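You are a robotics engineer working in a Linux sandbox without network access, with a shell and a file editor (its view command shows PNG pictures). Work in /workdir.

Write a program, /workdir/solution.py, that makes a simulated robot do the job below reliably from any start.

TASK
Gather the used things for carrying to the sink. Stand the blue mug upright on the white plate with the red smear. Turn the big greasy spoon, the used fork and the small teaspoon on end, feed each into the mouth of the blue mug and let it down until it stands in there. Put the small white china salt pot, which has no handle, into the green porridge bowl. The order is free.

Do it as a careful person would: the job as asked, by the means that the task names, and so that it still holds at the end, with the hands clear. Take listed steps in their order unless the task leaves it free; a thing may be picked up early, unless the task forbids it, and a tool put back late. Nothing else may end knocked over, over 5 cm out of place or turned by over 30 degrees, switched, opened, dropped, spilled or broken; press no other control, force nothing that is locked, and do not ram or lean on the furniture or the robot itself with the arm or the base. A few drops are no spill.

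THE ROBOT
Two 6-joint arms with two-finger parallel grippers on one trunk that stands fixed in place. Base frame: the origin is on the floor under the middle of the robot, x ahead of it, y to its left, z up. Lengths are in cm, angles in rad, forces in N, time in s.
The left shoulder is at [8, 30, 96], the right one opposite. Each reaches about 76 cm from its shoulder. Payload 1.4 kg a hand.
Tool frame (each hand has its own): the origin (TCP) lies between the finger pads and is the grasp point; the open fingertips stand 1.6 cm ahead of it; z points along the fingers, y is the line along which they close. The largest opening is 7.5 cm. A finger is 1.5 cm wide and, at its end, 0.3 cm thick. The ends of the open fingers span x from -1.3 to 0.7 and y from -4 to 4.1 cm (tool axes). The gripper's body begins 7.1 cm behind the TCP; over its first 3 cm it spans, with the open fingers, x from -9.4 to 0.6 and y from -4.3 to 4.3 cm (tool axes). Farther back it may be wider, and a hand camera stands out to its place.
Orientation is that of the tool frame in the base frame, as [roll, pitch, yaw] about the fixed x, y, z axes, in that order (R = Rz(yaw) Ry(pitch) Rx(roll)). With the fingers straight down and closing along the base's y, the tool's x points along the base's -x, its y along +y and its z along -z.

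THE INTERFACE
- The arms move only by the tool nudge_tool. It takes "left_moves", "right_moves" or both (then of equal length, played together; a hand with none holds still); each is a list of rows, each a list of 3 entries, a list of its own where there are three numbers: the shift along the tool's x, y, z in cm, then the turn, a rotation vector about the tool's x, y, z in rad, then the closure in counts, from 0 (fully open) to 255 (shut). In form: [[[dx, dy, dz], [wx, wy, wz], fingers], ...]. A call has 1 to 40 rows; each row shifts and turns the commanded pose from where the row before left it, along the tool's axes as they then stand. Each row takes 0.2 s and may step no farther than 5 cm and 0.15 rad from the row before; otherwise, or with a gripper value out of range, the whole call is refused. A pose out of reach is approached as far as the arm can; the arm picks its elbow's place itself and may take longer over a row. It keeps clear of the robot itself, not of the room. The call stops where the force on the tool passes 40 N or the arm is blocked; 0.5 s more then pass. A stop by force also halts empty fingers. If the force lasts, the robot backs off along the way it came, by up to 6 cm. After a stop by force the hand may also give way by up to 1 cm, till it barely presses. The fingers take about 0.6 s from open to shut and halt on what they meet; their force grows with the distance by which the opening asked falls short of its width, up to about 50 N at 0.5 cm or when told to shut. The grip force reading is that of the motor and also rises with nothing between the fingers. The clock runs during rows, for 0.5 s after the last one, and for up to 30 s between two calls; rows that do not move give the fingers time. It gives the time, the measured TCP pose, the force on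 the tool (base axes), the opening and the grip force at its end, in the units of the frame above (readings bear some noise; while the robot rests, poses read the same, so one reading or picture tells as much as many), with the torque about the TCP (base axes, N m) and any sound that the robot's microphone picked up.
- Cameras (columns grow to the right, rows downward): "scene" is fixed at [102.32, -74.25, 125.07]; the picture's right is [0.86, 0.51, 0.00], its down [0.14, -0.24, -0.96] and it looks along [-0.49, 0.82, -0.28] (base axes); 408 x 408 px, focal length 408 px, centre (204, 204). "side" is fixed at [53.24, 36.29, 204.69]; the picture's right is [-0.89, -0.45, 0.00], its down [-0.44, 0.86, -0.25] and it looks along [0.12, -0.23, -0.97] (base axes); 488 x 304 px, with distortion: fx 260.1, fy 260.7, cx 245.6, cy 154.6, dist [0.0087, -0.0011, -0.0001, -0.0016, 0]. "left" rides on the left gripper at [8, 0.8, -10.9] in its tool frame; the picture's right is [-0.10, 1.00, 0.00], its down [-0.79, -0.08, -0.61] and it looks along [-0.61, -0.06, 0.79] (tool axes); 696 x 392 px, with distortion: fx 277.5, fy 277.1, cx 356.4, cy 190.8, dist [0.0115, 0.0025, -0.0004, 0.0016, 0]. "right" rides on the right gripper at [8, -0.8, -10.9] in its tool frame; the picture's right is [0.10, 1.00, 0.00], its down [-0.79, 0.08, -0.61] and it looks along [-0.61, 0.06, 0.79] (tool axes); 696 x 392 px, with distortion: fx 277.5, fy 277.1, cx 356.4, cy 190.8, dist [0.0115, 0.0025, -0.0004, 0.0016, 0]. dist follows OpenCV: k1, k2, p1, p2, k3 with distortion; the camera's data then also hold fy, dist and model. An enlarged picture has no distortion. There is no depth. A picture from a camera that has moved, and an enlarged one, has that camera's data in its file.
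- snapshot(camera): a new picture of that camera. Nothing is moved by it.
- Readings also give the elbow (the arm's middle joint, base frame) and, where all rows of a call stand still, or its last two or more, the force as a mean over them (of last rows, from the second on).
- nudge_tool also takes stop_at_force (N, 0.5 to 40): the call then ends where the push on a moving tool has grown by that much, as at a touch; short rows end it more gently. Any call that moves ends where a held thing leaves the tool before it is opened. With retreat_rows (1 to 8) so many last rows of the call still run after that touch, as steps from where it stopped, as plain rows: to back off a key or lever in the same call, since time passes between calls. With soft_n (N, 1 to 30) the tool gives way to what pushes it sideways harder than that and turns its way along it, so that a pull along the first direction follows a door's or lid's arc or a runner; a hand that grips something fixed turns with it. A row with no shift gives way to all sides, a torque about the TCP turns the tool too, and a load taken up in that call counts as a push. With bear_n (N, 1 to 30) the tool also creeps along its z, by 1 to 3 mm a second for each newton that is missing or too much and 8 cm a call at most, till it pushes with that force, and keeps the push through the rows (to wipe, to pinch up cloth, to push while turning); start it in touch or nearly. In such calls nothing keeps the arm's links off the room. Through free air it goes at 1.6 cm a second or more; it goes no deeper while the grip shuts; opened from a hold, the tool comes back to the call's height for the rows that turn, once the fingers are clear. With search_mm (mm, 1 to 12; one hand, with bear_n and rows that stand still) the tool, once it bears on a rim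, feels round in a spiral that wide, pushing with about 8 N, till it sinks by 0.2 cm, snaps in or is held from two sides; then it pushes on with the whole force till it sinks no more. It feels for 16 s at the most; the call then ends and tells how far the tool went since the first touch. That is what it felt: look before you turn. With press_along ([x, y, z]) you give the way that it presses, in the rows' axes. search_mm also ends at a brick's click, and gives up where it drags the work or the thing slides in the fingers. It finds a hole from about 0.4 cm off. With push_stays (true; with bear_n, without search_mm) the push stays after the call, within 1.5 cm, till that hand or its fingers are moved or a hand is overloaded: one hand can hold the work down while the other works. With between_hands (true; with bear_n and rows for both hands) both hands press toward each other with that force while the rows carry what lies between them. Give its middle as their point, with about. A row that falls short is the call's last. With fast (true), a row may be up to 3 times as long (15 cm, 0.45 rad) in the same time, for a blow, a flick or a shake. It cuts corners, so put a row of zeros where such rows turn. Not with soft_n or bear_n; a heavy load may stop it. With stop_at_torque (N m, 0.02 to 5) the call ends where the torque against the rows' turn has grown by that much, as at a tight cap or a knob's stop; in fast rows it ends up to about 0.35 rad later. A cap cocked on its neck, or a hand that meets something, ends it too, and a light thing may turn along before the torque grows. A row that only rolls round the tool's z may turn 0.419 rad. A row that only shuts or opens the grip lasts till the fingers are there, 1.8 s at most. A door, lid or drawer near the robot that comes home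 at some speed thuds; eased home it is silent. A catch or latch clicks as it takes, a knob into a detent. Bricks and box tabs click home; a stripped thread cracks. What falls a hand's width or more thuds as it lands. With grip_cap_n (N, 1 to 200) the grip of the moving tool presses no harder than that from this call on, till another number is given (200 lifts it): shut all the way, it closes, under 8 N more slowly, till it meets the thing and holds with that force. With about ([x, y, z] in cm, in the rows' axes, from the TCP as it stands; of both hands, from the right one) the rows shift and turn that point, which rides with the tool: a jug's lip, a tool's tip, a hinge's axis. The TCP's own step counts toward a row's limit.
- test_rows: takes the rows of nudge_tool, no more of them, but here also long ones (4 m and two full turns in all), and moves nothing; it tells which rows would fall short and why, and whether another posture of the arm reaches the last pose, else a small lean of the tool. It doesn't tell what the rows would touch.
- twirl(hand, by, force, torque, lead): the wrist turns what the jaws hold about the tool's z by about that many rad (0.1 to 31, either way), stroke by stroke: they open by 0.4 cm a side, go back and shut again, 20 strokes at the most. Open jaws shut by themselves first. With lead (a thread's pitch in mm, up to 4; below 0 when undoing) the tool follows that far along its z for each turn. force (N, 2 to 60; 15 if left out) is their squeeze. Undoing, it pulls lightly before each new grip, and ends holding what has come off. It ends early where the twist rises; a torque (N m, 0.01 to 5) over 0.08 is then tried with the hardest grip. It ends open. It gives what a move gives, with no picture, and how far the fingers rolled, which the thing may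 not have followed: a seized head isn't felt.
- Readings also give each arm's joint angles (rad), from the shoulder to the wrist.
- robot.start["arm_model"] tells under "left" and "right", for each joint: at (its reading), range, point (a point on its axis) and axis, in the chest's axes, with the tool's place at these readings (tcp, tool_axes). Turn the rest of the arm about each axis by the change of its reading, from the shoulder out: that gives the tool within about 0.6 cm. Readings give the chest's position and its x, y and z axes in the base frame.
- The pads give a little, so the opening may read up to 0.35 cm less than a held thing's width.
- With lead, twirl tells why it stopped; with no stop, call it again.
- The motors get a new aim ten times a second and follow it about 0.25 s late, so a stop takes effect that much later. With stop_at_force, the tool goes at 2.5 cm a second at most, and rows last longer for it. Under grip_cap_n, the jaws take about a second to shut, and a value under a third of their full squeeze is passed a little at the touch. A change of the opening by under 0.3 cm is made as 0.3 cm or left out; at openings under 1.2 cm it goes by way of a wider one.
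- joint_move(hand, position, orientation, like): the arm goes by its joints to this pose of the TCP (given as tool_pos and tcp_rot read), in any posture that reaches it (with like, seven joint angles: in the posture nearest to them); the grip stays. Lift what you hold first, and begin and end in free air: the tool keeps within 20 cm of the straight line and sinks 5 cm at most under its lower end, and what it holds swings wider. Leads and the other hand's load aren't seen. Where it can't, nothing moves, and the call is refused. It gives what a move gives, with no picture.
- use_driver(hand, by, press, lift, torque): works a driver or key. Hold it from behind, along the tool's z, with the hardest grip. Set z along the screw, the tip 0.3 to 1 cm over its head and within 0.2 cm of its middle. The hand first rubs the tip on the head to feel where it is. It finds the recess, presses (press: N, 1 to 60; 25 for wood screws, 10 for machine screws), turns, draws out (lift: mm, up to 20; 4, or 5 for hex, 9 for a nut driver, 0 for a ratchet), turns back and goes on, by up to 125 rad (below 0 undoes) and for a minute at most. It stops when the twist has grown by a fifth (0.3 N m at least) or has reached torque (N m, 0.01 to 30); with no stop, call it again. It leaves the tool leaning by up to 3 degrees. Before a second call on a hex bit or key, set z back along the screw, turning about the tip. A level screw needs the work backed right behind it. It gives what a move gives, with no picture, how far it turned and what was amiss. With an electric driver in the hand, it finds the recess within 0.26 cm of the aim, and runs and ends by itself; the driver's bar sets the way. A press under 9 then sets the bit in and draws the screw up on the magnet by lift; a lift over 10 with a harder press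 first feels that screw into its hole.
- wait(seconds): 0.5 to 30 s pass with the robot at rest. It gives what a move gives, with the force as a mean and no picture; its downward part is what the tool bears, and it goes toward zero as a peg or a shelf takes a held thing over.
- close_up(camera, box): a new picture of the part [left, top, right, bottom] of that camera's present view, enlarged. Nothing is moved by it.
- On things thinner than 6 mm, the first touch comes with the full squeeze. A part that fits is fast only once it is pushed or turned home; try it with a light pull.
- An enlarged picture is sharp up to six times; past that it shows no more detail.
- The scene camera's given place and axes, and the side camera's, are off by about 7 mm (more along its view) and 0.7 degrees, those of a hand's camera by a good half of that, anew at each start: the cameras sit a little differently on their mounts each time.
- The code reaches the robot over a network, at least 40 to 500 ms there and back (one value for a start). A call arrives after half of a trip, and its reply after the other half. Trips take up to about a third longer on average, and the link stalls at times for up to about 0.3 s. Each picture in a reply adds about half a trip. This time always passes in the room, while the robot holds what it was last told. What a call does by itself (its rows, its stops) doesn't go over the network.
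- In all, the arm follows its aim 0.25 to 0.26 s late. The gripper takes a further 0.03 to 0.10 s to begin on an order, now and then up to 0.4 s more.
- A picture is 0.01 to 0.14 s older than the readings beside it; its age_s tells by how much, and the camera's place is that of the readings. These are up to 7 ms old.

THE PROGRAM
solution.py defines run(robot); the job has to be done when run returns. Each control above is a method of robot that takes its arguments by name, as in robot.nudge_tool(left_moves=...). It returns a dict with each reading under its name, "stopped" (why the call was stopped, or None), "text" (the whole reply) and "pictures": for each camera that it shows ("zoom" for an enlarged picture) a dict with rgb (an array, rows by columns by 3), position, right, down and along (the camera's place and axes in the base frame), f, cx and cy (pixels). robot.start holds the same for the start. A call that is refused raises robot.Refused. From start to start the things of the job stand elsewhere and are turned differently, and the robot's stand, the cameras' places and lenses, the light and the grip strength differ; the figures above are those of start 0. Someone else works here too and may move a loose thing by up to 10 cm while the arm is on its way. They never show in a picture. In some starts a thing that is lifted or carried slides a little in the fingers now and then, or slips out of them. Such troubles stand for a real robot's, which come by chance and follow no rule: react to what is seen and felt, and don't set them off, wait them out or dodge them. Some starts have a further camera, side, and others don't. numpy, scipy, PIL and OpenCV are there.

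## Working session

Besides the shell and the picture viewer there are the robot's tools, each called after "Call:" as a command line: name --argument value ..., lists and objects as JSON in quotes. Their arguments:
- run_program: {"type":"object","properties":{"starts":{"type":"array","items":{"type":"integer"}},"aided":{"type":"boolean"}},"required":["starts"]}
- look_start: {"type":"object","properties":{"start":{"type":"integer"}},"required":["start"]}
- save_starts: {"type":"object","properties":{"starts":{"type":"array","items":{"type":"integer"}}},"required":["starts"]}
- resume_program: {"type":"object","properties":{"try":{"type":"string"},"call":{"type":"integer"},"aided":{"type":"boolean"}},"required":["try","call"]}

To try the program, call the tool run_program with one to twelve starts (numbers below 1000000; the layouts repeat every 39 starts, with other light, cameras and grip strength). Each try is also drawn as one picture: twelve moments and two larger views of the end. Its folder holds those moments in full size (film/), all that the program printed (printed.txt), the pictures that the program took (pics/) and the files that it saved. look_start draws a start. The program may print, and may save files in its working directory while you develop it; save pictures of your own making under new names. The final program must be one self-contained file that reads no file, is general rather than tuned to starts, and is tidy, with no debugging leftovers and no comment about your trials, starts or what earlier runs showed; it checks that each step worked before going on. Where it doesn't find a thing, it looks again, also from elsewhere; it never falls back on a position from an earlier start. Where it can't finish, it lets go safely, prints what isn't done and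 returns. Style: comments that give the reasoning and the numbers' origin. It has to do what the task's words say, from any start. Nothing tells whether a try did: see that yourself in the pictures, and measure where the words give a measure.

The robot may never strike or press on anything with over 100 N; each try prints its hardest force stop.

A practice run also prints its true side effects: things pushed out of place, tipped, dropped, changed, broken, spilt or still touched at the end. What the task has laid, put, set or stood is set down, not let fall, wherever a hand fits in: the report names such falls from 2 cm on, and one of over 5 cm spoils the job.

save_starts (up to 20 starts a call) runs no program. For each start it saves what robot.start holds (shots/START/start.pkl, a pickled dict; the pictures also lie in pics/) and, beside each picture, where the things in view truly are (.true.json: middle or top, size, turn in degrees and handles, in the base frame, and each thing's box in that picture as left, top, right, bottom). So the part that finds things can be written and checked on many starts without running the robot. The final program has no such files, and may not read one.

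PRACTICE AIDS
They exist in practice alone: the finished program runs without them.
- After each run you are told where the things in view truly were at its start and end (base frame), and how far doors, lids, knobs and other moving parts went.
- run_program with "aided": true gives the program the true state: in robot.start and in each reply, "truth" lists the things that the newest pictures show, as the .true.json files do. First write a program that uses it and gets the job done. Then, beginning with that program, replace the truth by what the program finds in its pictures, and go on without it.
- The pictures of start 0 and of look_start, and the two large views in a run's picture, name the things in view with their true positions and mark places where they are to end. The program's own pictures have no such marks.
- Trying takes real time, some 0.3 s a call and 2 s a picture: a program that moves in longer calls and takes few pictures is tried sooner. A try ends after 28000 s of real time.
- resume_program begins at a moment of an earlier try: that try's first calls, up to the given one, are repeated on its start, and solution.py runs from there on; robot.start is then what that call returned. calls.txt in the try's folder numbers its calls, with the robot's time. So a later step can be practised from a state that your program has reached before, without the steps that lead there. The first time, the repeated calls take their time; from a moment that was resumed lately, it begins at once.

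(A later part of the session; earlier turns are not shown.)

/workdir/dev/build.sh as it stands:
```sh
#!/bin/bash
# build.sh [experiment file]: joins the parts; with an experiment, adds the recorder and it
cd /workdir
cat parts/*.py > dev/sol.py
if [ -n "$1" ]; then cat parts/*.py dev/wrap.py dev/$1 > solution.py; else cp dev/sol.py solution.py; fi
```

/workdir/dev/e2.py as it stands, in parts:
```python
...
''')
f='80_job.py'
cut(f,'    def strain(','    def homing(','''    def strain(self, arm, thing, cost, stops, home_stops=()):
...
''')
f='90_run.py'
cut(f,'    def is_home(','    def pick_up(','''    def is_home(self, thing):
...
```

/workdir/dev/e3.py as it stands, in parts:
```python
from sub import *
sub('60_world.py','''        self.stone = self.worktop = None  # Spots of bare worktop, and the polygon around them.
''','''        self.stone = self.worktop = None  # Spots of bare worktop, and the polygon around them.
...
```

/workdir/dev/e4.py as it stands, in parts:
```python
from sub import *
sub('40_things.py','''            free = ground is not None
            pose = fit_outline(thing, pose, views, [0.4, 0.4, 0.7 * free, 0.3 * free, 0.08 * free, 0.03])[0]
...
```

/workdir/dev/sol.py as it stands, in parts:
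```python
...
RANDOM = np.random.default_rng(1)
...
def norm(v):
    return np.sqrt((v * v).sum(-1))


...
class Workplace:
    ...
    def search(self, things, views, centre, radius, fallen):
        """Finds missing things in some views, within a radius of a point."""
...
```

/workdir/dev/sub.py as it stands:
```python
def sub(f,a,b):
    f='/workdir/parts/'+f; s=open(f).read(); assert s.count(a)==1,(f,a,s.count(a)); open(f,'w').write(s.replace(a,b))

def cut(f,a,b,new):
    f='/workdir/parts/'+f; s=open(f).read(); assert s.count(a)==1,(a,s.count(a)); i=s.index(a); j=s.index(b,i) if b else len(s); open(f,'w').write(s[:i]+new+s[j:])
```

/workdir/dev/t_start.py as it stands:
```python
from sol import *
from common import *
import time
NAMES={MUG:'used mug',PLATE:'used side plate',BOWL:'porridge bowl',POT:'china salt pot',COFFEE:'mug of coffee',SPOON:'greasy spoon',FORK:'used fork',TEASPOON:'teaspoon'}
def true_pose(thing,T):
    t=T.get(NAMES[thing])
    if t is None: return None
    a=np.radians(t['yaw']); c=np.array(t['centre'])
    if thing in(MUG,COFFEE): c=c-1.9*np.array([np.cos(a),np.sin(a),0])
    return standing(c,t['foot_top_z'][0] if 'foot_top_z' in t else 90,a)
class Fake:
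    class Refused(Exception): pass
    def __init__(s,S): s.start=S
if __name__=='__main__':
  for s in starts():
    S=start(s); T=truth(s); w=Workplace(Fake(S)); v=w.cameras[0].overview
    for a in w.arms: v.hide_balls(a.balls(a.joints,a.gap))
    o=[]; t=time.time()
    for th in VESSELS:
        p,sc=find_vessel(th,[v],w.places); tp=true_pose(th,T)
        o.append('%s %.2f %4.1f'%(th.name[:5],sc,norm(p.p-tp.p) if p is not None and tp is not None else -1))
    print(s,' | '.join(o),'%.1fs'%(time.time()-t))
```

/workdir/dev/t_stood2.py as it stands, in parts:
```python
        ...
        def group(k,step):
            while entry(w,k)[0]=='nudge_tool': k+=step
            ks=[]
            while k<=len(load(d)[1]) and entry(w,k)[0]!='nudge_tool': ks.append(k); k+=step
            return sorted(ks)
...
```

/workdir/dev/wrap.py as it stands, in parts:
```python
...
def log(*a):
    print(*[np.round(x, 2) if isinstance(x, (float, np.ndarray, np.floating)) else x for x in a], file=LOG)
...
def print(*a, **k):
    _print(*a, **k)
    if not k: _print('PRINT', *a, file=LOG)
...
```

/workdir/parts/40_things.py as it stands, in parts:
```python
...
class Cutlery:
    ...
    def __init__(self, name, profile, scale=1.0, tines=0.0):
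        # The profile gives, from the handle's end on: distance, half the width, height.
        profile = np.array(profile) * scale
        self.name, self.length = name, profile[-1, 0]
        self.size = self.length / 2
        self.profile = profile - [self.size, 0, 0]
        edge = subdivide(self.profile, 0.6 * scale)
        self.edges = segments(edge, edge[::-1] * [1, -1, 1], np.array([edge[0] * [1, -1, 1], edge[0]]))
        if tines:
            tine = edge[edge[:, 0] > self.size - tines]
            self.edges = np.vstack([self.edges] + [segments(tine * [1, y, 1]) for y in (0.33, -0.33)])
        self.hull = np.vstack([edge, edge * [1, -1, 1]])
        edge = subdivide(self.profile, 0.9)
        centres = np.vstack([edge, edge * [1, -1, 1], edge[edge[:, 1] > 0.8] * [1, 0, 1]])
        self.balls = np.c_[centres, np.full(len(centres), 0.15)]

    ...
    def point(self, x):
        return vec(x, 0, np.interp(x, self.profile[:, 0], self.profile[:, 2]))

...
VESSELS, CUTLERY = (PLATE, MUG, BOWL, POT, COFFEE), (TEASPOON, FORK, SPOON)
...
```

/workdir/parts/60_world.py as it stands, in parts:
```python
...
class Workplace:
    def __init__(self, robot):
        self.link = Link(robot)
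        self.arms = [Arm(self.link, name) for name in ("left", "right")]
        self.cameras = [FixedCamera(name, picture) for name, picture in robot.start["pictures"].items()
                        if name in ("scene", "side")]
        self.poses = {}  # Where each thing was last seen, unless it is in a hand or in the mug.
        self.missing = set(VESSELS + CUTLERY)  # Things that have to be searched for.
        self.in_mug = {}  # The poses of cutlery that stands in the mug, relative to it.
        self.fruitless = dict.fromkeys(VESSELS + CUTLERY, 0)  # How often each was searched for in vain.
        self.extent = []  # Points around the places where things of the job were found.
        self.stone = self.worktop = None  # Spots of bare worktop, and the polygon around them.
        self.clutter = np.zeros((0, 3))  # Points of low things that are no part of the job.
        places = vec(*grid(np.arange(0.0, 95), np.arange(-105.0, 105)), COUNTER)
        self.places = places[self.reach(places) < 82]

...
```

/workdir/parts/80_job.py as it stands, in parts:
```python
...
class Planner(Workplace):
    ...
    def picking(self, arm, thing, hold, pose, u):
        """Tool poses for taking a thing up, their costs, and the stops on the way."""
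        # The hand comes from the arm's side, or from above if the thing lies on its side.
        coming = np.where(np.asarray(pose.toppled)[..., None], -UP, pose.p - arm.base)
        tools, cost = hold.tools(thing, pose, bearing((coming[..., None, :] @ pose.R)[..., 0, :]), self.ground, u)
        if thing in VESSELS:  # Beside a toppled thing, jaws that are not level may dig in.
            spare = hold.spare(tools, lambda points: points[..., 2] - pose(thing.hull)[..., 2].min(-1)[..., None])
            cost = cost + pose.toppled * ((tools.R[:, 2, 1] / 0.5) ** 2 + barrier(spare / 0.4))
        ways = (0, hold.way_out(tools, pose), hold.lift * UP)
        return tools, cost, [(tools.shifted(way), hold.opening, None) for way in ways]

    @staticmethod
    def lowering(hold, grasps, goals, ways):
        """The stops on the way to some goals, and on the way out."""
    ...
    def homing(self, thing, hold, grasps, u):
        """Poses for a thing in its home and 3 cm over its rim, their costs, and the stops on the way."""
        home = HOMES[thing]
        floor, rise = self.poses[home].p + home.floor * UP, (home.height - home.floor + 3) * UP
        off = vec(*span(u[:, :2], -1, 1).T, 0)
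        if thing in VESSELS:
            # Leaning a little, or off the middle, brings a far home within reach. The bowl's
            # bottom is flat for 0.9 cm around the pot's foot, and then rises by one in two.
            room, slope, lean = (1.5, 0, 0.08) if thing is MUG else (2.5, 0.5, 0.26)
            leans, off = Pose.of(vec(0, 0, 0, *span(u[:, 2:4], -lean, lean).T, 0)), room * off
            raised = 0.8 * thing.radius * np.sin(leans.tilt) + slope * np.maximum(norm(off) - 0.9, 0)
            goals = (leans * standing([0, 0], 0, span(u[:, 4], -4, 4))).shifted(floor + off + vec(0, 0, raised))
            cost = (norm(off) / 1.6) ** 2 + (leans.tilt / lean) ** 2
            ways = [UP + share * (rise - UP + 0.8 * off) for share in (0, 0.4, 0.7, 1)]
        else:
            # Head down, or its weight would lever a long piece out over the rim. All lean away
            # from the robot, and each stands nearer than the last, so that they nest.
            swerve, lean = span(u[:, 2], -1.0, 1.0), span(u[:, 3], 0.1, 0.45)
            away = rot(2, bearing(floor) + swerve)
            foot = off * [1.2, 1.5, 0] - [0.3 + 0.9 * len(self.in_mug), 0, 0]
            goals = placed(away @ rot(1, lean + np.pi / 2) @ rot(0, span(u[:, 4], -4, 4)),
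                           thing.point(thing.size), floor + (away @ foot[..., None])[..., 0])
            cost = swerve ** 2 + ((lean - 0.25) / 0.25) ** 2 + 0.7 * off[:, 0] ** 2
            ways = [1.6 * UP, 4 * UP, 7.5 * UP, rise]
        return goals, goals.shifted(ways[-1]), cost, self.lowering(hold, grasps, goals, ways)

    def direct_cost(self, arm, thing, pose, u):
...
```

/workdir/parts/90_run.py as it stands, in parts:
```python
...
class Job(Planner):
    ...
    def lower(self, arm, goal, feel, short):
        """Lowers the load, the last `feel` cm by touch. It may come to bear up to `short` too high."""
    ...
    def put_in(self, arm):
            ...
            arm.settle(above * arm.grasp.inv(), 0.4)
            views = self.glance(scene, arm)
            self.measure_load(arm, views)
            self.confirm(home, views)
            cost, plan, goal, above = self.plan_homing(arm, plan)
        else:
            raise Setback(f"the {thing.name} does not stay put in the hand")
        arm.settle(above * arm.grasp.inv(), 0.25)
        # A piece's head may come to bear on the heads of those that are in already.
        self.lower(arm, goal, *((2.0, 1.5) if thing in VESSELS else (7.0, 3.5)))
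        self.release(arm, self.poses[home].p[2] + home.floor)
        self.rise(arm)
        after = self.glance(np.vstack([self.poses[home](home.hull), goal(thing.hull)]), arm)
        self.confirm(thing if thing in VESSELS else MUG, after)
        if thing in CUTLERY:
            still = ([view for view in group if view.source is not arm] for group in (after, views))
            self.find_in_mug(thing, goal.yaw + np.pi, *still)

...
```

View /tmp/m.png

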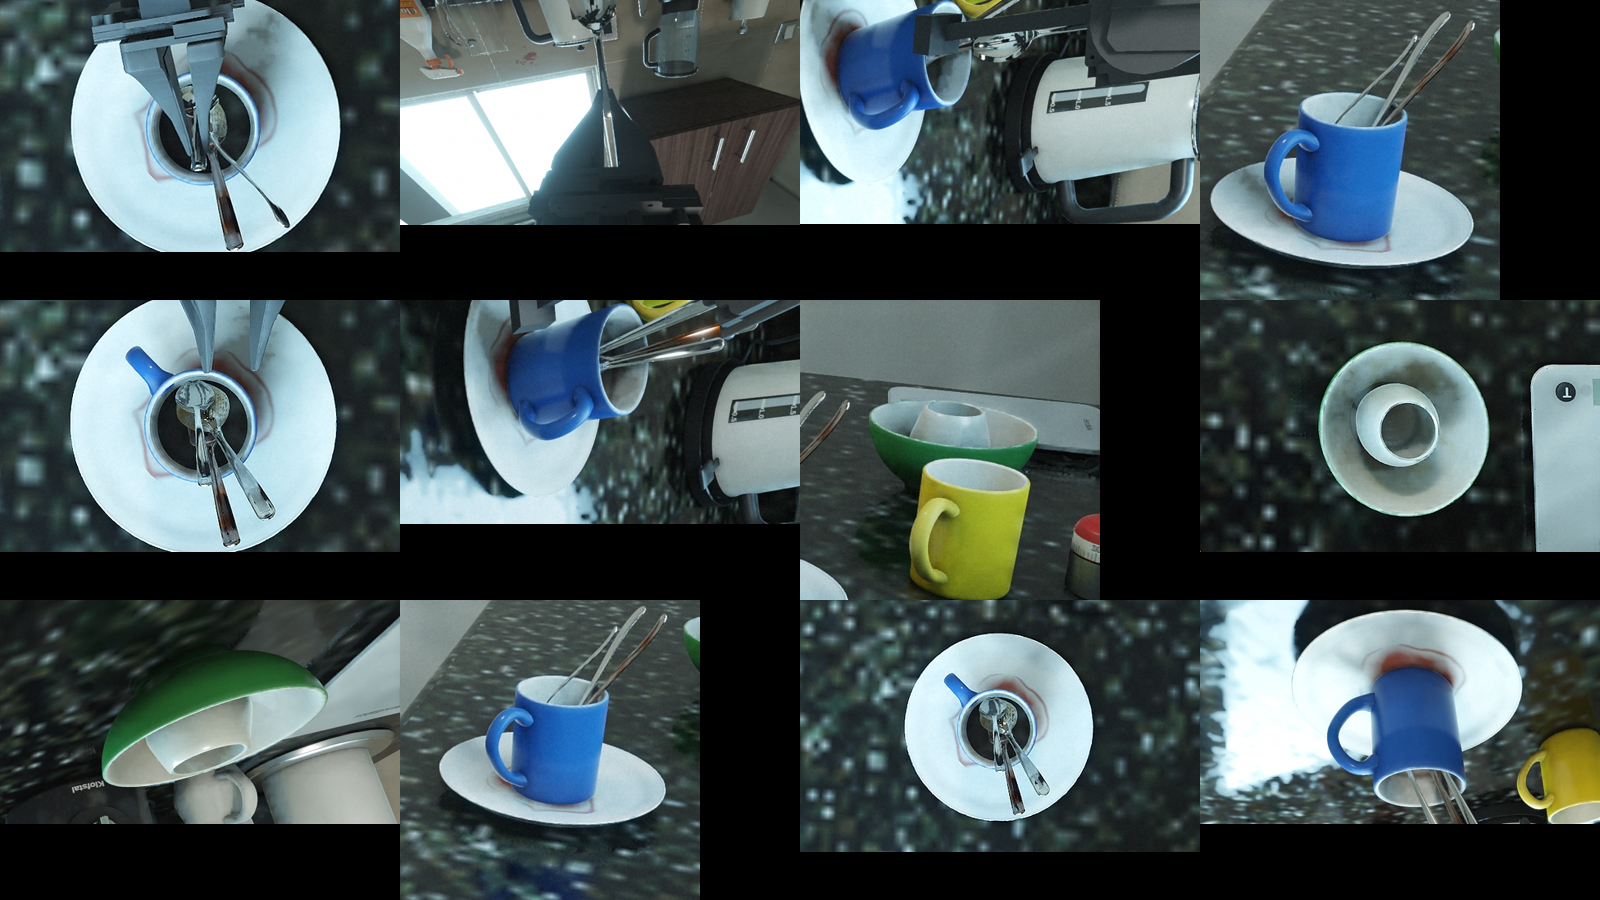

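```bash
cd /workdir/dev; python3 - <<'E'
import glob,re
for f in sorted(glob.glob('/workdir/runs/01[0-9]_*/log.txt')):
    L=open(f).read().split('\n'); out={}
    for i,l in enumerate(L):
        m=re.search(r'BROUGHT (fork|big spoon|teaspoon) True.*\[.*, ([\d.]+)\] y(\S+) t(\S+)',l)
        if m: out[m.group(1)]=(float(m.group(2)),m.group(4),m.group(3))
    if len(out)==3: print(f[14:-8],out)
E
```

```text
011_start26 {'fork': (99.4, "60')", '180.0'), 'big spoon': (99.5, "60')", '-176.0'), 'teaspoon': (97.8, "59')", '-174.0')}
011_start4 {'fork': (99.4, "60')", '141.0'), 'big spoon': (99.5, "59')", '173.0'), 'teaspoon': (97.5, "57')", '-174.0')}
012_start41 {'fork': (99.4, '61', '142.0'), 'big spoon': (99.2, '54', '162.0'), 'teaspoon': (97.7, '57', '164.0')}
012_start51 {'fork': (99.5, '61', '-121.0'), 'big spoon': (99.5, '59', '-123.0'), 'teaspoon': (98.0, '62', '-123.0')}
012_start61 {'fork': (99.4, '60', '151.0'), 'big spoon': (99.1, '53', '137.0'), 'teaspoon': (97.8, '56', '133.0')}
014_start10 {'fork': (99.4, '61', '153.0'), 'big spoon': (99.2, '53', '172.0'), 'teaspoon': (97.6, '125', '135.0')}
014_start38 {'fork': (99.4, '61', '89.0'), 'big spoon': (99.2, '54', '106.0'), 'teaspoon': (97.7, '60', '127.0')}
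016_start108 {'fork': (99.4, '61', '151.0'), 'big spoon': (99.2, '55', '167.0'), 'teaspoon': (97.5, '55', '177.0')}
016_start110 {'fork': (99.4, '61', '162.0'), 'big spoon': (99.2, '55', '174.0'), 'teaspoon': (97.5, '56', '-175.0')}
016_start114 {'fork': (99.5, '61', '-142.0'), 'big spoon': (99.1, '54', '-177.0'), 'teaspoon': (97.7, '60', '-173.0')}
016_start84 {'fork': (99.4, '60', '137.0'), 'big spoon': (99.2, '54', '169.0'), 'teaspoon': (97.7, '57', '180.0')}
016_start88 {'fork': (99.4, '60', '-174.0'), 'big spoon': (99.2, '55', '-161.0'), 'teaspoon': (97.7, '57', '-158.0')}
016_start89 {'fork': (99.4, '60', '141.0'), 'big spoon': (99.2, '54', '174.0'), 'teaspoon': (97.7, '58', '-176.0')}
016_start90 {'fork': (99.4, '61', '-119.0'), 'big spoon': (99.2, '58', '-151.0'), 'teaspoon': (97.5, '64', '-119.0')}
016_start91 {'fork': (99.4, '60', '175.0'), 'big spoon': (99.1, '54', '-176.0'), 'teaspoon': (97.7, '119', '158.0')}
016_start95 {'fork': (99.4, '61', '145.0'), 'big spoon': (99.2, '57', '166.0'), 'teaspoon': (97.6, '57', '179.0')}
017_start100 {'fork': (99.5, '61', '128.0'), 'big spoon': (99.2, '56', '137.0'), 'teaspoon': (97.6, '58', '137.0')}
017_start107 {'fork': (99.4, '61', '108.0'), 'big spoon': (99.4, '56', '153.0'), 'teaspoon': (97.6, '54', '132.0')}
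017_start116 {'fork': (99.4, '60', '-168.0'), 'big spoon': (99.3, '55', '147.0'), 'teaspoon': (97.7, '58', '149.0')}
017_start39 {'fork': (99.4, '60', '134.0'), 'big spoon': (99.1, '53', '-174.0'), 'teaspoon': (97.5, '55', '166.0')}
017_start46 {'fork': (99.4, '60', '151.0'), 'big spoon': (99.3, '53', '-170.0'), 'teaspoon': (97.7, '60', '-153.0')}
017_start57 {'fork': (99.4, '60', '178.0'), 'big spoon': (99.5, '58', '164.0'), 'teaspoon': (97.6, '55', '-175.0')}
017_start69 {'fork': (99.4, '60', '153.0'), 'big spoon': (99.1, '53', '164.0'), 'teaspoon': (97.6, '57', '179.0')}
017_start75 {'fork': (99.4, '60', '156.0'), 'big spoon': (99.1, '53', '171.0'), 'teaspoon': (97.7, '56', '173.0')}
017_start81 {'fork': (99.5, '61', '-152.0'), 'big spoon': (99.1, '55', '-169.0'), 'teaspoon': (98.2, '100', '-164.0')}
017_start88 {'fork': (99.4, '61', '-159.0'), 'big spoon': (99.5, '59', '-161.0'), 'teaspoon': (97.4, '64', '-179.0')}
017_start90 {'fork': (99.4, '61', '-125.0'), 'big spoon': (99.9, '104', '-101.0'), 'teaspoon': (100.6, '62', '-123.0')}
```

```bash
cd /workdir/dev; python3 - <<'E'
from sub import *
sub('60_world.py','''        self.fruitless = dict''','''        self.tried = []  # The spots in the mug at which a piece's head has been let down in vain.
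        self.fruitless = dict''')
sub('80_job.py','''            cost = swerve ** 2 + ((lean - 0.25) / 0.25) ** 2 + 0.7 * off[:, 0] ** 2
''','''            cost = swerve ** 2 + ((lean - 0.25) / 0.25) ** 2 + 0.7 * off[:, 0] ** 2
            for spot in self.tried:
                cost += 5 * np.exp(-(norm(goals(thing.tip)[:, 0] - spot) / 1.3) ** 2)
''')
sub('40_things.py','''        self.hull = np.vstack([edge, edge * [1, -1, 1]])
''','''        self.hull, self.tip = np.vstack([edge, edge * [1, -1, 1]]), self.point([self.size])
''')
sub('90_run.py','''        # A piece's head may come to bear on the heads of those that are in already.
        self.lower(arm, goal, *((2.0, 1.5) if thing in VESSELS else (7.0, 3.5)))
''','''        if thing in VESSELS:
            self.lower(arm, goal, 2.0, 1.5)
        else:
            # A head may lodge on those that are in already. Then other spots are tried, with more grace.
            self.tried.append(goal(thing.tip)[0])
            self.lower(arm, goal, 7.0, min(1.0 + 0.5 * len(self.tried), 3.5))
            self.tried.clear()
''')
E
cat > exp9.py <<'E'
RESUME='/workdir/runs/017_start90/ck_377.pkl'
E
./build.sh exp9.py
```

```text
(no output)
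```

Call:
resume_program --try "017_start90" --call 377 --aided true

```text
start 90: the program ran to its end; ended at 822 s after 80 calls; force stops 0; side effects: none; picture: runs/024_start90/film.png
truly, at the start (base frame, cm): used mug middle [70.0, 41.6, 94.7], turned -85.0 degrees; used side plate middle [40.3, 47.4, 91.0], turned -45.0 degrees; greasy spoon middle [49.5, 33.7, 90.9], turned 41.0 degrees; mug dirty top [69.9, 43.4, 90.7], turned -85.0 degrees; teaspoon middle [59.9, 18.3, 90.7], turned 121.0 degrees; used fork middle [18.0, 66.8, 91.1], turned -32.0 degrees; china salt pot middle [10.7, 57.3, 93.7], turned 20.0 degrees; porridge bowl middle [26.2, 84.4, 93.4], turned -88.0 degrees; mug of coffee middle [44.2, 67.5, 94.7], turned -75.0 degrees; dial middle [49.5, 79.2, 94.8], turned to 0.0 degrees (shut 0.0, open 355.0); kitchen timer middle [49.5, 79.2, 91.7], turned -45.0 degrees
truly, at the end (base frame, cm): used mug middle [40.6, 45.7, 95.4], turned -88.0 degrees; used side plate middle [40.3, 47.4, 91.0], turned -45.0 degrees; greasy spoon middle [40.2, 50.0, 99.4], turned -101.0 degrees; mug dirty top [40.5, 47.5, 91.3], turned -88.0 degrees; teaspoon middle [42.4, 47.7, 97.5], turned -113.0 degrees; used fork middle [41.6, 49.9, 99.4], turned -116.0 degrees; china salt pot middle [26.2, 84.3, 94.5], turned 50.0 degrees; porridge bowl middle [26.2, 84.4, 93.4], turned -88.0 degrees; mug of coffee middle [44.2, 67.5, 94.7], turned -75.0 degrees
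truly, parts that move: dial turns from 0 (shut) to 355 (open) degrees: 0 at the start, 0 to 0 on the way, 0 at the end; blender speed dial turns from 0 (shut) to 120 (open) degrees: 0 at the start, 0 to 0 on the way, 0 at the end; kitchen scale tare button slides from 0 (shut) to 2 (open) mm: -0 at the start, -0 to -0 on the way, -0 at the end; kettle switch turns from 0 (shut) to 14 (open) degrees: 0 at the start, 0 to 0 on the way, 0 at the end; top drawer slides from 0 (shut) to 420 (open) mm: 0 at the start, 0 to 0 on the way, 0 at the end; second drawer slides from 0 (shut) to 420 (open) mm: 0 at the start, 0 to 0 on the way, 0 at the end; kettle lid turns from 0 (shut) to 82 (open) degrees: -0 at the start, -0 to -0 on the way, -0 at the end
Setback: the left arm was stopped: stopped in row 19 (left hand): the held thing left the tool; the commanded pose is now the measured one.
```

```bash
cd /workdir/dev; ./lg 024_start90 1 75 'settle\|withdraw'
```

```text
377-377 plan_grasp(teaspoon) -> (left [47.16 21.83 91.65 y143 t171.6]) 
 presence teaspoon [44.01 23.97 90.08 y143 t0.0] 0.59 sc:0.48 si:0.75 le:0.83 ri:0.38 ERR [0.6 0.4 0.1] y143.0 t5
 presence teaspoon [43.96 24.07 89.86 y143 t0.0] 0.62 sc:0.53 si:0.83 le:0.80 ri:0.38 ERR [ 0.6 0.5 -0.1] y143.0 t5
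 394-395 touch_down(2 1.80) at [46.77 21.49 91.75 y143 t171.4] gap 0.70
 377-395 take_hold(left teaspoon HandleHold [47.16 21.83 91.65 y143 t171.6]) 
 presence teaspoon [43.75 23.67 93.62 y143 t3.1] 0.62 sc:0.31 si:0.59 le:0.80 ri:0.38 ERR [ 0.6 0.5 -0.1] y144.0 t13
 401-401 measure_load grasp p[ 3.92 -0.12 1.29] r[-177. 1. 10.] gap 0.70
 401-401 plan_homing(left) 0.83 [41.65 48.32 97.95 y-130 t75.8] [41.65 48.32 109.75 y-130 t75.8]) 
 presence teaspoon [41.69 48.28 109.69 y-125 t74.3] 0.51 sc:0.46 si:0.32 le:0.53 ri:0.00 ERR [ 0.7 0.6 -0.3] y-126.0 t75
 408-408 measure_load grasp p[ 3.85 -0.11 1.33] r[-173. 4. 12.] gap 0.70
 presence blue mug [41.29 48.12 90.15 y-90 t0.0] 0.38 sc:0.41 si:0.58 le:0.00 ri:0.19 ERR [ 0.7 0.5 -0.5] y-88.0 t0
 408-408 plan_homing(left) 1.02 [41.79 48.71 97.95 y-130 t75.8] [41.79 48.71 109.75 y-130 t75.8]) 
 !! 412 stopped in row 19 (left hand): the held thing left the tool; the commanded pose is now the measured one ['stopped in row 19 (left hand): the held thing left the tool; the commanded pose is now
 411 touch_down(1 7.00) SETBACK the left arm was stopped: stopped in row 19 (left hand): the held thing left the tool; the commanded pose is now the measured one
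 410 lower(left [41.79 48.71 97.95 y-130 t75.8] 7.00 1.50) SETBACK the left arm was stopped: stopped in row 19 (left hand): the held thing left the tool; the commanded pose is now the measured one
401 put_in(left) SETBACK the left arm was stopped: stopped in row 19 (left hand): the held thing left the tool; the commanded pose is now the measured one
PRINT Setback: the left arm was stopped: stopped in row 19 (left hand): the held thing left the tool; the commanded pose is now the measured one.
412-418 recover() 
 in mug 0.27 before 0.00 ERR [-0.2 2.2 0. ] y-113.0 t94
418-451 seek(teaspoon) 
BROUGHT teaspoon True t 809.4 TRUE [42.4, 47.7, 97.5] y-113.0 t94
 presence salt pot [26.88 84.74 90.74 y29 t0.0] 0.57 sc:0.50 si:0.68 le:0.53 ERR [ 0.7 0.4 -0.1] y50.0 t0
 presence blue mug [40.99 47.91 90.62 y-86 t0.0] 0.4 sc:0.36 si:0.61 le:0.36 ERR [ 0.5 0.3 -0.1] y-88.0 t0
451-457 finish() 
END 457 calls 237.68 s real 34.77 s cpu
```

```bash
cd /workdir/dev; cat > exp9.py <<'E'
RESUME='/workdir/runs/017_start90/ck_377.pkl'
RANDOM.random(777)
E
./build.sh exp9.py
```

```text
(no output)
```

Call:
resume_program --try "017_start90" --call 377 --aided true

```text
start 90: the program ran to its end; ended at 761 s after 71 calls; force stops 0; side effects: none; picture: runs/025_start90/film.png
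truly, at the start (base frame, cm): used mug middle [70.0, 41.6, 94.7], turned -85.0 degrees; used side plate middle [40.3, 47.4, 91.0], turned -45.0 degrees; greasy spoon middle [49.5, 33.7, 90.9], turned 41.0 degrees; mug dirty top [69.9, 43.4, 90.7], turned -85.0 degrees; teaspoon middle [59.9, 18.3, 90.7], turned 121.0 degrees; used fork middle [18.0, 66.8, 91.1], turned -32.0 degrees; china salt pot middle [10.7, 57.3, 93.7], turned 20.0 degrees; porridge bowl middle [26.2, 84.4, 93.4], turned -88.0 degrees; mug of coffee middle [44.2, 67.5, 94.7], turned -75.0 degrees; dial middle [49.5, 79.2, 94.8], turned to 0.0 degrees (shut 0.0, open 355.0); kitchen timer middle [49.5, 79.2, 91.7], turned -45.0 degrees
truly, at the end (base frame, cm): used mug middle [40.6, 45.8, 95.4], turned -88.0 degrees; used side plate middle [40.3, 47.4, 91.0], turned -45.0 degrees; greasy spoon middle [41.2, 49.8, 99.3], turned -112.0 degrees; mug dirty top [40.5, 47.5, 91.3], turned -88.0 degrees; teaspoon middle [37.9, 47.7, 98.3], turned 104.0 degrees; used fork middle [42.6, 49.4, 99.5], turned -126.0 degrees; china salt pot middle [26.2, 84.3, 94.5], turned 50.0 degrees; porridge bowl middle [26.2, 84.4, 93.4], turned -88.0 degrees; mug of coffee middle [44.2, 67.5, 94.7], turned -75.0 degrees
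truly, parts that move: dial turns from 0 (shut) to 355 (open) degrees: 0 at the start, 0 to 0 on the way, 0 at the end; top drawer slides from 0 (shut) to 420 (open) mm: 0 at the start, 0 to 0 on the way, 0 at the end; second drawer slides from 0 (shut) to 420 (open) mm: 0 at the start, 0 to 0 on the way, 0 at the end; kettle switch turns from 0 (shut) to 14 (open) degrees: 0 at the start, 0 to 0 on the way, 0 at the end; kettle lid turns from 0 (shut) to 82 (open) degrees: -0 at the start, -0 to -0 on the way, -0 at the end
Setback: the teaspoon does not go down far enough.
```

```bash
cd /workdir/dev; ./lg 025_start90 1 75 'settle\|withdraw'
```

```text
377-377 plan_grasp(teaspoon) -> (left [47.10 21.89 91.63 y143 t170.5]) 
 presence teaspoon [44.04 23.94 90.11 y143 t0.0] 0.59 sc:0.48 si:0.75 le:0.84 ri:0.39 ERR [0.6 0.3 0.1] y143.0 t5
 presence teaspoon [44.11 23.99 90.15 y143 t0.0] 0.63 sc:0.55 si:0.87 le:0.80 ri:0.37 ERR [0.7 0.4 0.2] y143.0 t5
 391-392 touch_down(2 1.80) at [46.82 21.43 91.77 y143 t170.1] gap 0.72
 377-392 take_hold(left teaspoon HandleHold [47.10 21.89 91.63 y143 t170.5]) 
 presence teaspoon [43.80 23.59 93.75 y143 t1.0] 0.63 sc:0.31 si:0.51 le:0.79 ri:0.43 ERR [ 0.6 0.5 -0.2] y143.0 t3
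 398-398 measure_load grasp p[ 3.99 -0.13 1.35] r[179. -0. -14.] gap 0.72
 398-398 plan_homing(left) 0.85 [41.56 48.42 97.91 y-125 t75.1] [41.56 48.42 109.71 y-125 t75.1]) 
 presence teaspoon [41.65 47.97 109.72 y-139 t74.7] 0.42 sc:0.41 si:0.26 le:0.40 ri:0.48 ERR [ 0.8 0.1 -0.2] y-126.0 t76
 404-404 measure_load grasp p[ 3.8 -0.35 1.07] r[-171. -4. 13.] gap 0.72
 presence blue mug [41.59 47.60 90.44 y-90 t0.0] 0.43 sc:0.48 si:0.52 le:0.00 ri:0.34 ERR [ 1. 0. -0.2] y-88.0 t0
 404-404 plan_homing(left) 1.02 [42.01 48.29 97.91 y-125 t75.1] [42.01 48.29 109.71 y-125 t75.1]) 
 407-408 touch_down(1 7.00) at [41.79 47.68 104.91 y-87 t95.3] gap 0.72
 408-409 touch_down(2 3.14) at [41.77 47.64 103.81 y-83 t95.2] gap 0.72
 presence teaspoon [42.00 48.07 100.41 y-112 t73.9] 0.55 sc:0.52 si:0.35 le:0.00 ri:0.00 ERR [0.3 0.6 0. ] y-106.0 t71
 413-413 measure_load grasp p[3.34 0.2 0.79] r[-160. 0. 18.] gap 0.72
 405 lower(left [42.01 48.29 97.91 y-125 t75.1] 7.00 1.50) SETBACK the teaspoon does not go down far enough
398 put_in(left) SETBACK the teaspoon does not go down far enough
PRINT Setback: the teaspoon does not go down far enough.
414-416 recover() 
 416-416 plan_homing(left) 2.49 [42.66 48.20 97.67 y-173 t70.7] [42.66 48.20 109.47 y-173 t70.7]) 
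 presence teaspoon [42.99 47.05 109.19 y-167 t75.5] 0.38 sc:0.17 si:0.39 le:0.43 ri:0.42 ERR [ 0.8 0.2 -0. ] y-166.0 t69
 presence teaspoon [42.57 47.80 108.84 y-169 t68.6] 0.45 sc:0.47 si:0.31 le:0.43 ri:0.44 ERR [ 0.5 0.6 -0.3] y-166.0 t69
 422-422 measure_load grasp p[ 3.9 -0.03 0.69] r[174. 2. -22.] gap 0.72
 presence blue mug [41.04 48.18 90.26 y-90 t0.0] 0.34 sc:0.37 si:0.48 le:0.00 ri:0.28 ERR [ 0.4 0.5 -0.4] y-88.0 t0
 422-422 plan_homing(left) 1.80 [41.77 49.06 97.72 y-161 t71.5] [41.77 49.06 109.52 y-161 t71.5]) 
 presence teaspoon [41.61 49.34 109.60 y-161 t72.3] 0.42 sc:0.43 si:0.30 le:0.38 ri:0.43 ERR [ 0.5 0.4 -0.3] y-158.0 t72
 presence teaspoon [41.54 49.34 109.66 y-158 t74.2] 0.42 sc:0.42 si:0.24 le:0.41 ri:0.42 ERR [ 0.3 0.4 -0.3] y-158.0 t72
 427-427 measure_load grasp p[3.9 0.02 0.61] r[172. 2. -21.] gap 0.72
 presence blue mug [40.83 47.93 90.45 y-90 t0.0] 0.33 sc:0.38 si:0.38 le:0.00 ri:0.30 ERR [ 0.2 0.2 -0.2] y-88.0 t0
 427-427 plan_homing(left) 1.96 [41.56 48.81 97.72 y-161 t71.5] [41.56 48.81 109.52 y-161 t71.5]) 
 431-432 touch_down(1 7.00) at [41.22 48.41 104.25 y-173 t93.4] gap 0.72
 432-433 touch_down(2 2.60) at [41.21 48.45 103.40 y179 t92.4] gap 0.72
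 429-433 lower(left [41.56 48.81 97.72 y-161 t71.5] 7.00 2.00) gap 0.72
 presence blue mug [41.10 47.75 90.55 y-82 t0.0] 0.38 sc:0.37 si:0.55 ri:0.27 ERR [ 0.8 0.1 -0.1] y-88.0 t0
 in mug 0.36 before 0.15 ERR [ 4.4 1.1 -0.8] y104.0 t89
BROUGHT teaspoon True t 750.6 TRUE [37.9, 47.7, 98.3] y104.0 t89
 presence salt pot [26.80 84.84 90.69 y29 t0.0] 0.56 sc:0.53 si:0.68 le:0.50 ERR [ 0.6 0.5 -0.1] y50.0 t0
 presence blue mug [41.11 47.82 90.66 y-90 t0.0] 0.41 sc:0.40 si:0.64 le:0.36 ERR [ 0.5 0.1 -0. ] y-88.0 t0
439-448 finish() 
END 448 calls 199.35 s real 19.86 s cpu
```

```bash
cd /workdir/dev; ./build.sh; export OMP_NUM_THREADS=1 FAR=1; (timeout 570 python3 t_dry.py mug 0 > /tmp/mug0.txt 2>&1 &  timeout 570 python3 t_dry.py mug 1 > /tmp/mug1.txt 2>&1; wait); cut -c1-200 /tmp/mug0.txt /tmp/mug1.txt
```

```text
 0 OK  r70 mouth 148 blue:lR t76 | m0.09 rows 255 {} 8s
 2 BAD r57 mouth  48 [no hand gets ] [no hand gets ] [no hand gets ] [no hand gets ] [no hand gets ] [no hand gets ] [no hand gets ] [no hand gets ] [no hand gets ] | m9.00 rows 0 {} 6s
 4 BAD r59 mouth  46 [no hand gets ] [no hand gets ] [no hand gets ] [no hand gets ] [no hand gets ] [no hand gets ] [no hand gets ] [no hand gets ] [no hand gets ] | m9.00 rows 0 {} 6s
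 6 OK  r66 mouth 133 blue:rR t49 | m0.06 rows 253 {} 8s
 8 OK  r55 mouth-135 blue:rR t53 | m0.07 rows 195 {} 5s
10 OK  r58 mouth-114 blue:rR t44 | m0.09 rows 264 {'dish brush': -0.1} 6s
12 OK  r59 mouth-131 blue:lR t46 | m0.05 rows 247 {} 6s
14 OK  r52 mouth 116 blue:rR t29 | m0.17 rows 195 {} 8s
17 BAD r60 mouth -29 [no hand gets ] [no hand gets ] [no hand gets ] [no hand gets ] [no hand gets ] [no hand gets ] [no hand gets ] [no hand gets ] [no hand gets ] | m9.00 rows 0 {} 6s
20 BAD r58 mouth -59 [no hand gets ] [no hand gets ] [no hand gets ] [no hand gets ] [no hand gets ] [no hand gets ] [no hand gets ] [no hand gets ] [no hand gets ] | m9.00 rows 0 {} 6s
22 OK  r57 mouth-179 blue:rR t82 | m0.08 rows 254 {} 6s
24 OK  r54 mouth-148 blue:rR t69 | m0.09 rows 195 {} 6s
26 BAD r61 mouth  16 [no hand gets ] [no hand gets ] [no hand gets ] [no hand gets ] [no hand gets ] [no hand gets ] [no hand gets ] [no hand gets ] [no hand gets ] | m9.00 rows 0 {} 8s
28 BAD r59 mouth  41 [no hand gets ] [no hand gets ] [no hand gets ] [no hand gets ] [no hand gets ] [no hand gets ] [no hand gets ] [no hand gets ] [no hand gets ] | m9.00 rows 0 {} 6s
30 BAD r67 mouth  33 [no hand gets ] [no hand gets ] [no hand gets ] [no hand gets ] [no hand gets ] [no hand gets ] [no hand gets ] [no hand gets ] [no hand gets ] | m9.00 rows 0 {} 6s
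32 BAD r74 mouth  37 [no hand gets ] [no hand gets ] [no hand gets ] [no hand gets ] [no hand gets ] [no hand gets ] [no hand gets ] [no hand gets ] [no hand gets ] | m9.00 rows 0 {} 6s
34 OK  r57 mouth-137 blue:rR t59 | m0.08 rows 215 {} 7s
36 BAD r68 mouth -36 [no hand gets ] [no hand gets ] [no hand gets ] [no hand gets ] [no hand gets ] [no hand gets ] [no hand gets ] [no hand gets ] [no hand gets ] | m9.00 rows 0 {} 6s
38 OK  r52 mouth  71 blue:rR t62 | m0.11 rows 204 {} 7s
 1 OK  r37 mouth 142 blue:rR t54 | m0.07 rows 198 {} 7s
 3 BAD r76 mouth -44 [no hand gets ] [no hand gets ] [no hand gets ] [no hand gets ] [no hand gets ] [no hand gets ] [no hand gets ] [no hand gets ] [no hand gets ] | m9.00 rows 0 {} 7s
 5 BAD r67 mouth -11 [no hand gets ] [no hand gets ] [no hand gets ] [no hand gets ] [no hand gets ] [no hand gets ] [no hand gets ] [no hand gets ] [no hand gets ] | m9.00 rows 0 {} 8s
 7 BAD r54 mouth  36 [no hand gets ] [no hand gets ] [no hand gets ] [no hand gets ] [no hand gets ] [no hand gets ] [no hand gets ] [no hand gets ] [no hand gets ] | m9.00 rows 0 {} 7s
 9 OK  r62 mouth  72 blue:lR t79 | m0.08 rows 200 {} 5s
11 BAD r58 mouth  53 [no hand gets ] [no hand gets ] [no hand gets ] [no hand gets ] [no hand gets ] [no hand gets ] [no hand gets ] [no hand gets ] [no hand gets ] | m9.00 rows 0 {} 7s
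13 BAD r60 mouth -54 [no hand gets ] [no hand gets ] [no hand gets ] [no hand gets ] [no hand gets ] [no hand gets ] [no hand gets ] [no hand gets ] [no hand gets ] | m9.00 rows 0 {} 6s
16 BAD r56 mouth  10 [no hand gets ] [no hand gets ] [no hand gets ] [no hand gets ] [no hand gets ] [no hand gets ] [no hand gets ] [no hand gets ] [no hand gets ] | m9.00 rows 0 {} 6s
18 OK  r59 mouth-177 blue:lR t78 | m0.00 rows 206 {} 10s
21 OK  r68 mouth 158 blue:lR t71 | m0.09 rows 278 {} 8s
23 BAD r65 mouth -53 [no hand gets ] [no hand gets ] [no hand gets ] [no hand gets ] [no hand gets ] [no hand gets ] [no hand gets ] [no hand gets ] [no hand gets ] | m9.00 rows 0 {} 6s
25 OK  r66 mouth-100 blue:rR t61 | m0.10 rows 215 {} 7s
27 OK  r52 mouth-151 blue:rR t71 | m0.11 rows 239 {} 6s
29 BAD r61 mouth -73 [no hand gets ] [no hand gets ] [no hand gets ] [no hand gets ] [no hand gets ] [no hand gets ] [no hand gets ] [no hand gets ] [no hand gets ] | m9.00 rows 0 {} 6s
31 OK  r63 mouth-167 blue:rR t62 | m0.06 rows 305 {} 9s
33 OK  r60 mouth 104 blue:rR t52 | m0.11 rows 220 {} 8s
35 OK  r57 mouth  84 blue:lR t67 | m0.07 rows 271 {} 9s
37 BAD r64 mouth  25 [no hand gets ] [no hand gets ] [no hand gets ] [no hand gets ] [no hand gets ] [no hand gets ] [no hand gets ] [no hand gets ] [no hand gets ] | m9.00 rows 0 {} 8s
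```

```bash
cd /workdir/dev; python3 - <<'E'
import glob,re
for f in sorted(glob.glob('/workdir/runs/01[0-7]_*/log.txt')):
    L=open(f).read().split('\n'); cur=None; ev=[]
    for i,l in enumerate(L):
        if l.startswith('CHECKPOINT'): cur=' '.join(l.split()[2:])
        if l.startswith('PRINT Setback'):
            nxt=next((x for x in L[i:] if 'presence '+str(cur) in x),'')
            ev.append('%s:%s%s'%(str(cur)[:6],'SLIP' if 'left the tool' in l else l[15:50], re.sub(r'.* t','/t',nxt)[:5] if cur in('blue mug','salt pot') else ''))
    print(f[14:-8],ev[:7])
E
```

```text
010_start26 []
011_start26 []
011_start4 ['big sp:the blue mug is not where it was.']
012_start41 ['big sp:SLIP', 'big sp:the right arm cannot reach along it', 'big sp:the big spoon is not where it was.']
012_start49 ['salt p:the salt pot cannot be made out in /t4', 'salt p:the salt pot cannot be made out in /t3', 'salt p:the salt pot cannot be made out in /t5', 'salt p:the salt pot cannot be made out in /t3', 'salt p:the salt pot cannot be made out in /t3', 'salt p:the salt pot cannot be made out in /t0']
012_start50 ['teaspo:the blue mug is not where it was.']
012_start51 ['big sp:SLIP', 'teaspo:SLIP']
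012_start61 []
012_start77 ['salt p:the salt pot does not go down far e', 'salt p:the salt pot does not go down far e', 'salt p:the right arm was stopped: stopped ', 'salt p:the salt pot does not go down far e', 'salt p:the salt pot does not go down far e', 'salt p:the right arm was stopped: stopped ', 'salt p:the salt pot does not go down far e']
014_start0 ['blue m:SLIP/t0', 'teaspo:the teaspoon is not where it was.', 'teaspo:the teaspoon is not where it was.', 'teaspo:no hand gets at the teaspoon.', 'teaspo:the teaspoon is not where it was.', 'teaspo:the teaspoon is not where it was.', 'teaspo:the teaspoon is not between the jaw']
014_start10 []
014_start38 []
016_start100 ['big sp:the blue mug is not where it was.', 'big sp:the blue mug cannot be found.', 'blue m:the blue mug cannot be found./t78', 'blue m:the blue mug cannot be found./t78', 'blue m:the blue mug cannot be found./t78', 'blue m:the blue mug cannot be found./t78', 'blue m:the blue mug cannot be found./t78']
016_start107 ['fork:the fork is not where it was.']
016_start108 ['big sp:the big spoon is not where it was.']
016_start110 []
016_start114 []
016_start81 ['salt p:SLIP/t79', 'salt p:the salt pot cannot be found./t79', 'salt p:the salt pot is not where it was./t79', 'salt p:the salt pot cannot be found./t79', 'salt p:the salt pot cannot be found./t79', 'salt p:the salt pot is not where it was./t79', 'salt p:the salt pot is not where it was./t79']
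016_start84 []
016_start88 ['fork:SLIP', 'fork:the left arm cannot reach along its', 'fork:the left arm cannot reach along its', 'fork:the left arm cannot reach along its', 'fork:the left arm cannot reach along its']
016_start89 []
016_start90 ['salt p:SLIP/t79', 'salt p:the salt pot is not where it was./t79', 'salt p:the salt pot is not where it was./t79', 'salt p:the salt pot is not where it was./t79', 'salt p:the salt pot is not where it was./t79', 'salt p:the salt pot is not where it was./t79', 'salt p:the salt pot is not where it was./t79']
016_start91 ['teaspo:the teaspoon is not between the jaw', 'teaspo:the teaspoon cannot be found.']
016_start95 []
017_start100 []
017_start107 []
017_start116 ['salt p:SLIP/t79', 'salt p:no hand gets at the salt pot./t79', 'salt p:no hand gets at the salt pot./t79', 'salt p:no hand gets at the salt pot./t79', 'salt p:no hand gets at the salt pot./t79', 'salt p:no hand gets at the salt pot./t79', 'salt p:no hand gets at the salt pot./t79']
017_start39 ['big sp:SLIP', 'big sp:the big spoon is not between the ja']
017_start42 ['blue m:the blue mug is not between the jaw/t0', 'blue m:the blue mug is not between the jaw/t0', 'blue m:no hand gets at the blue mug.', 'blue m:no hand gets at the blue mug.', 'blue m:no hand gets at the blue mug.', 'blue m:no hand gets at the blue mug.', 'blue m:no hand gets at the blue mug.']
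017_start46 []
017_start57 ['big sp:the big spoon is not where it was.']
017_start69 ['salt p:SLIP/t0']
017_start75 ['teaspo:SLIP']
017_start81 ['blue m:the blue mug is not between the jaw/t0', 'teaspo:the teaspoon is not where it was.']
017_start88 ['salt p:SLIP/t0', 'blue m:SLIP/t0', 'teaspo:SLIP']
017_start90 ['fork:SLIP', 'big sp:SLIP', 'big sp:SLIP']
```

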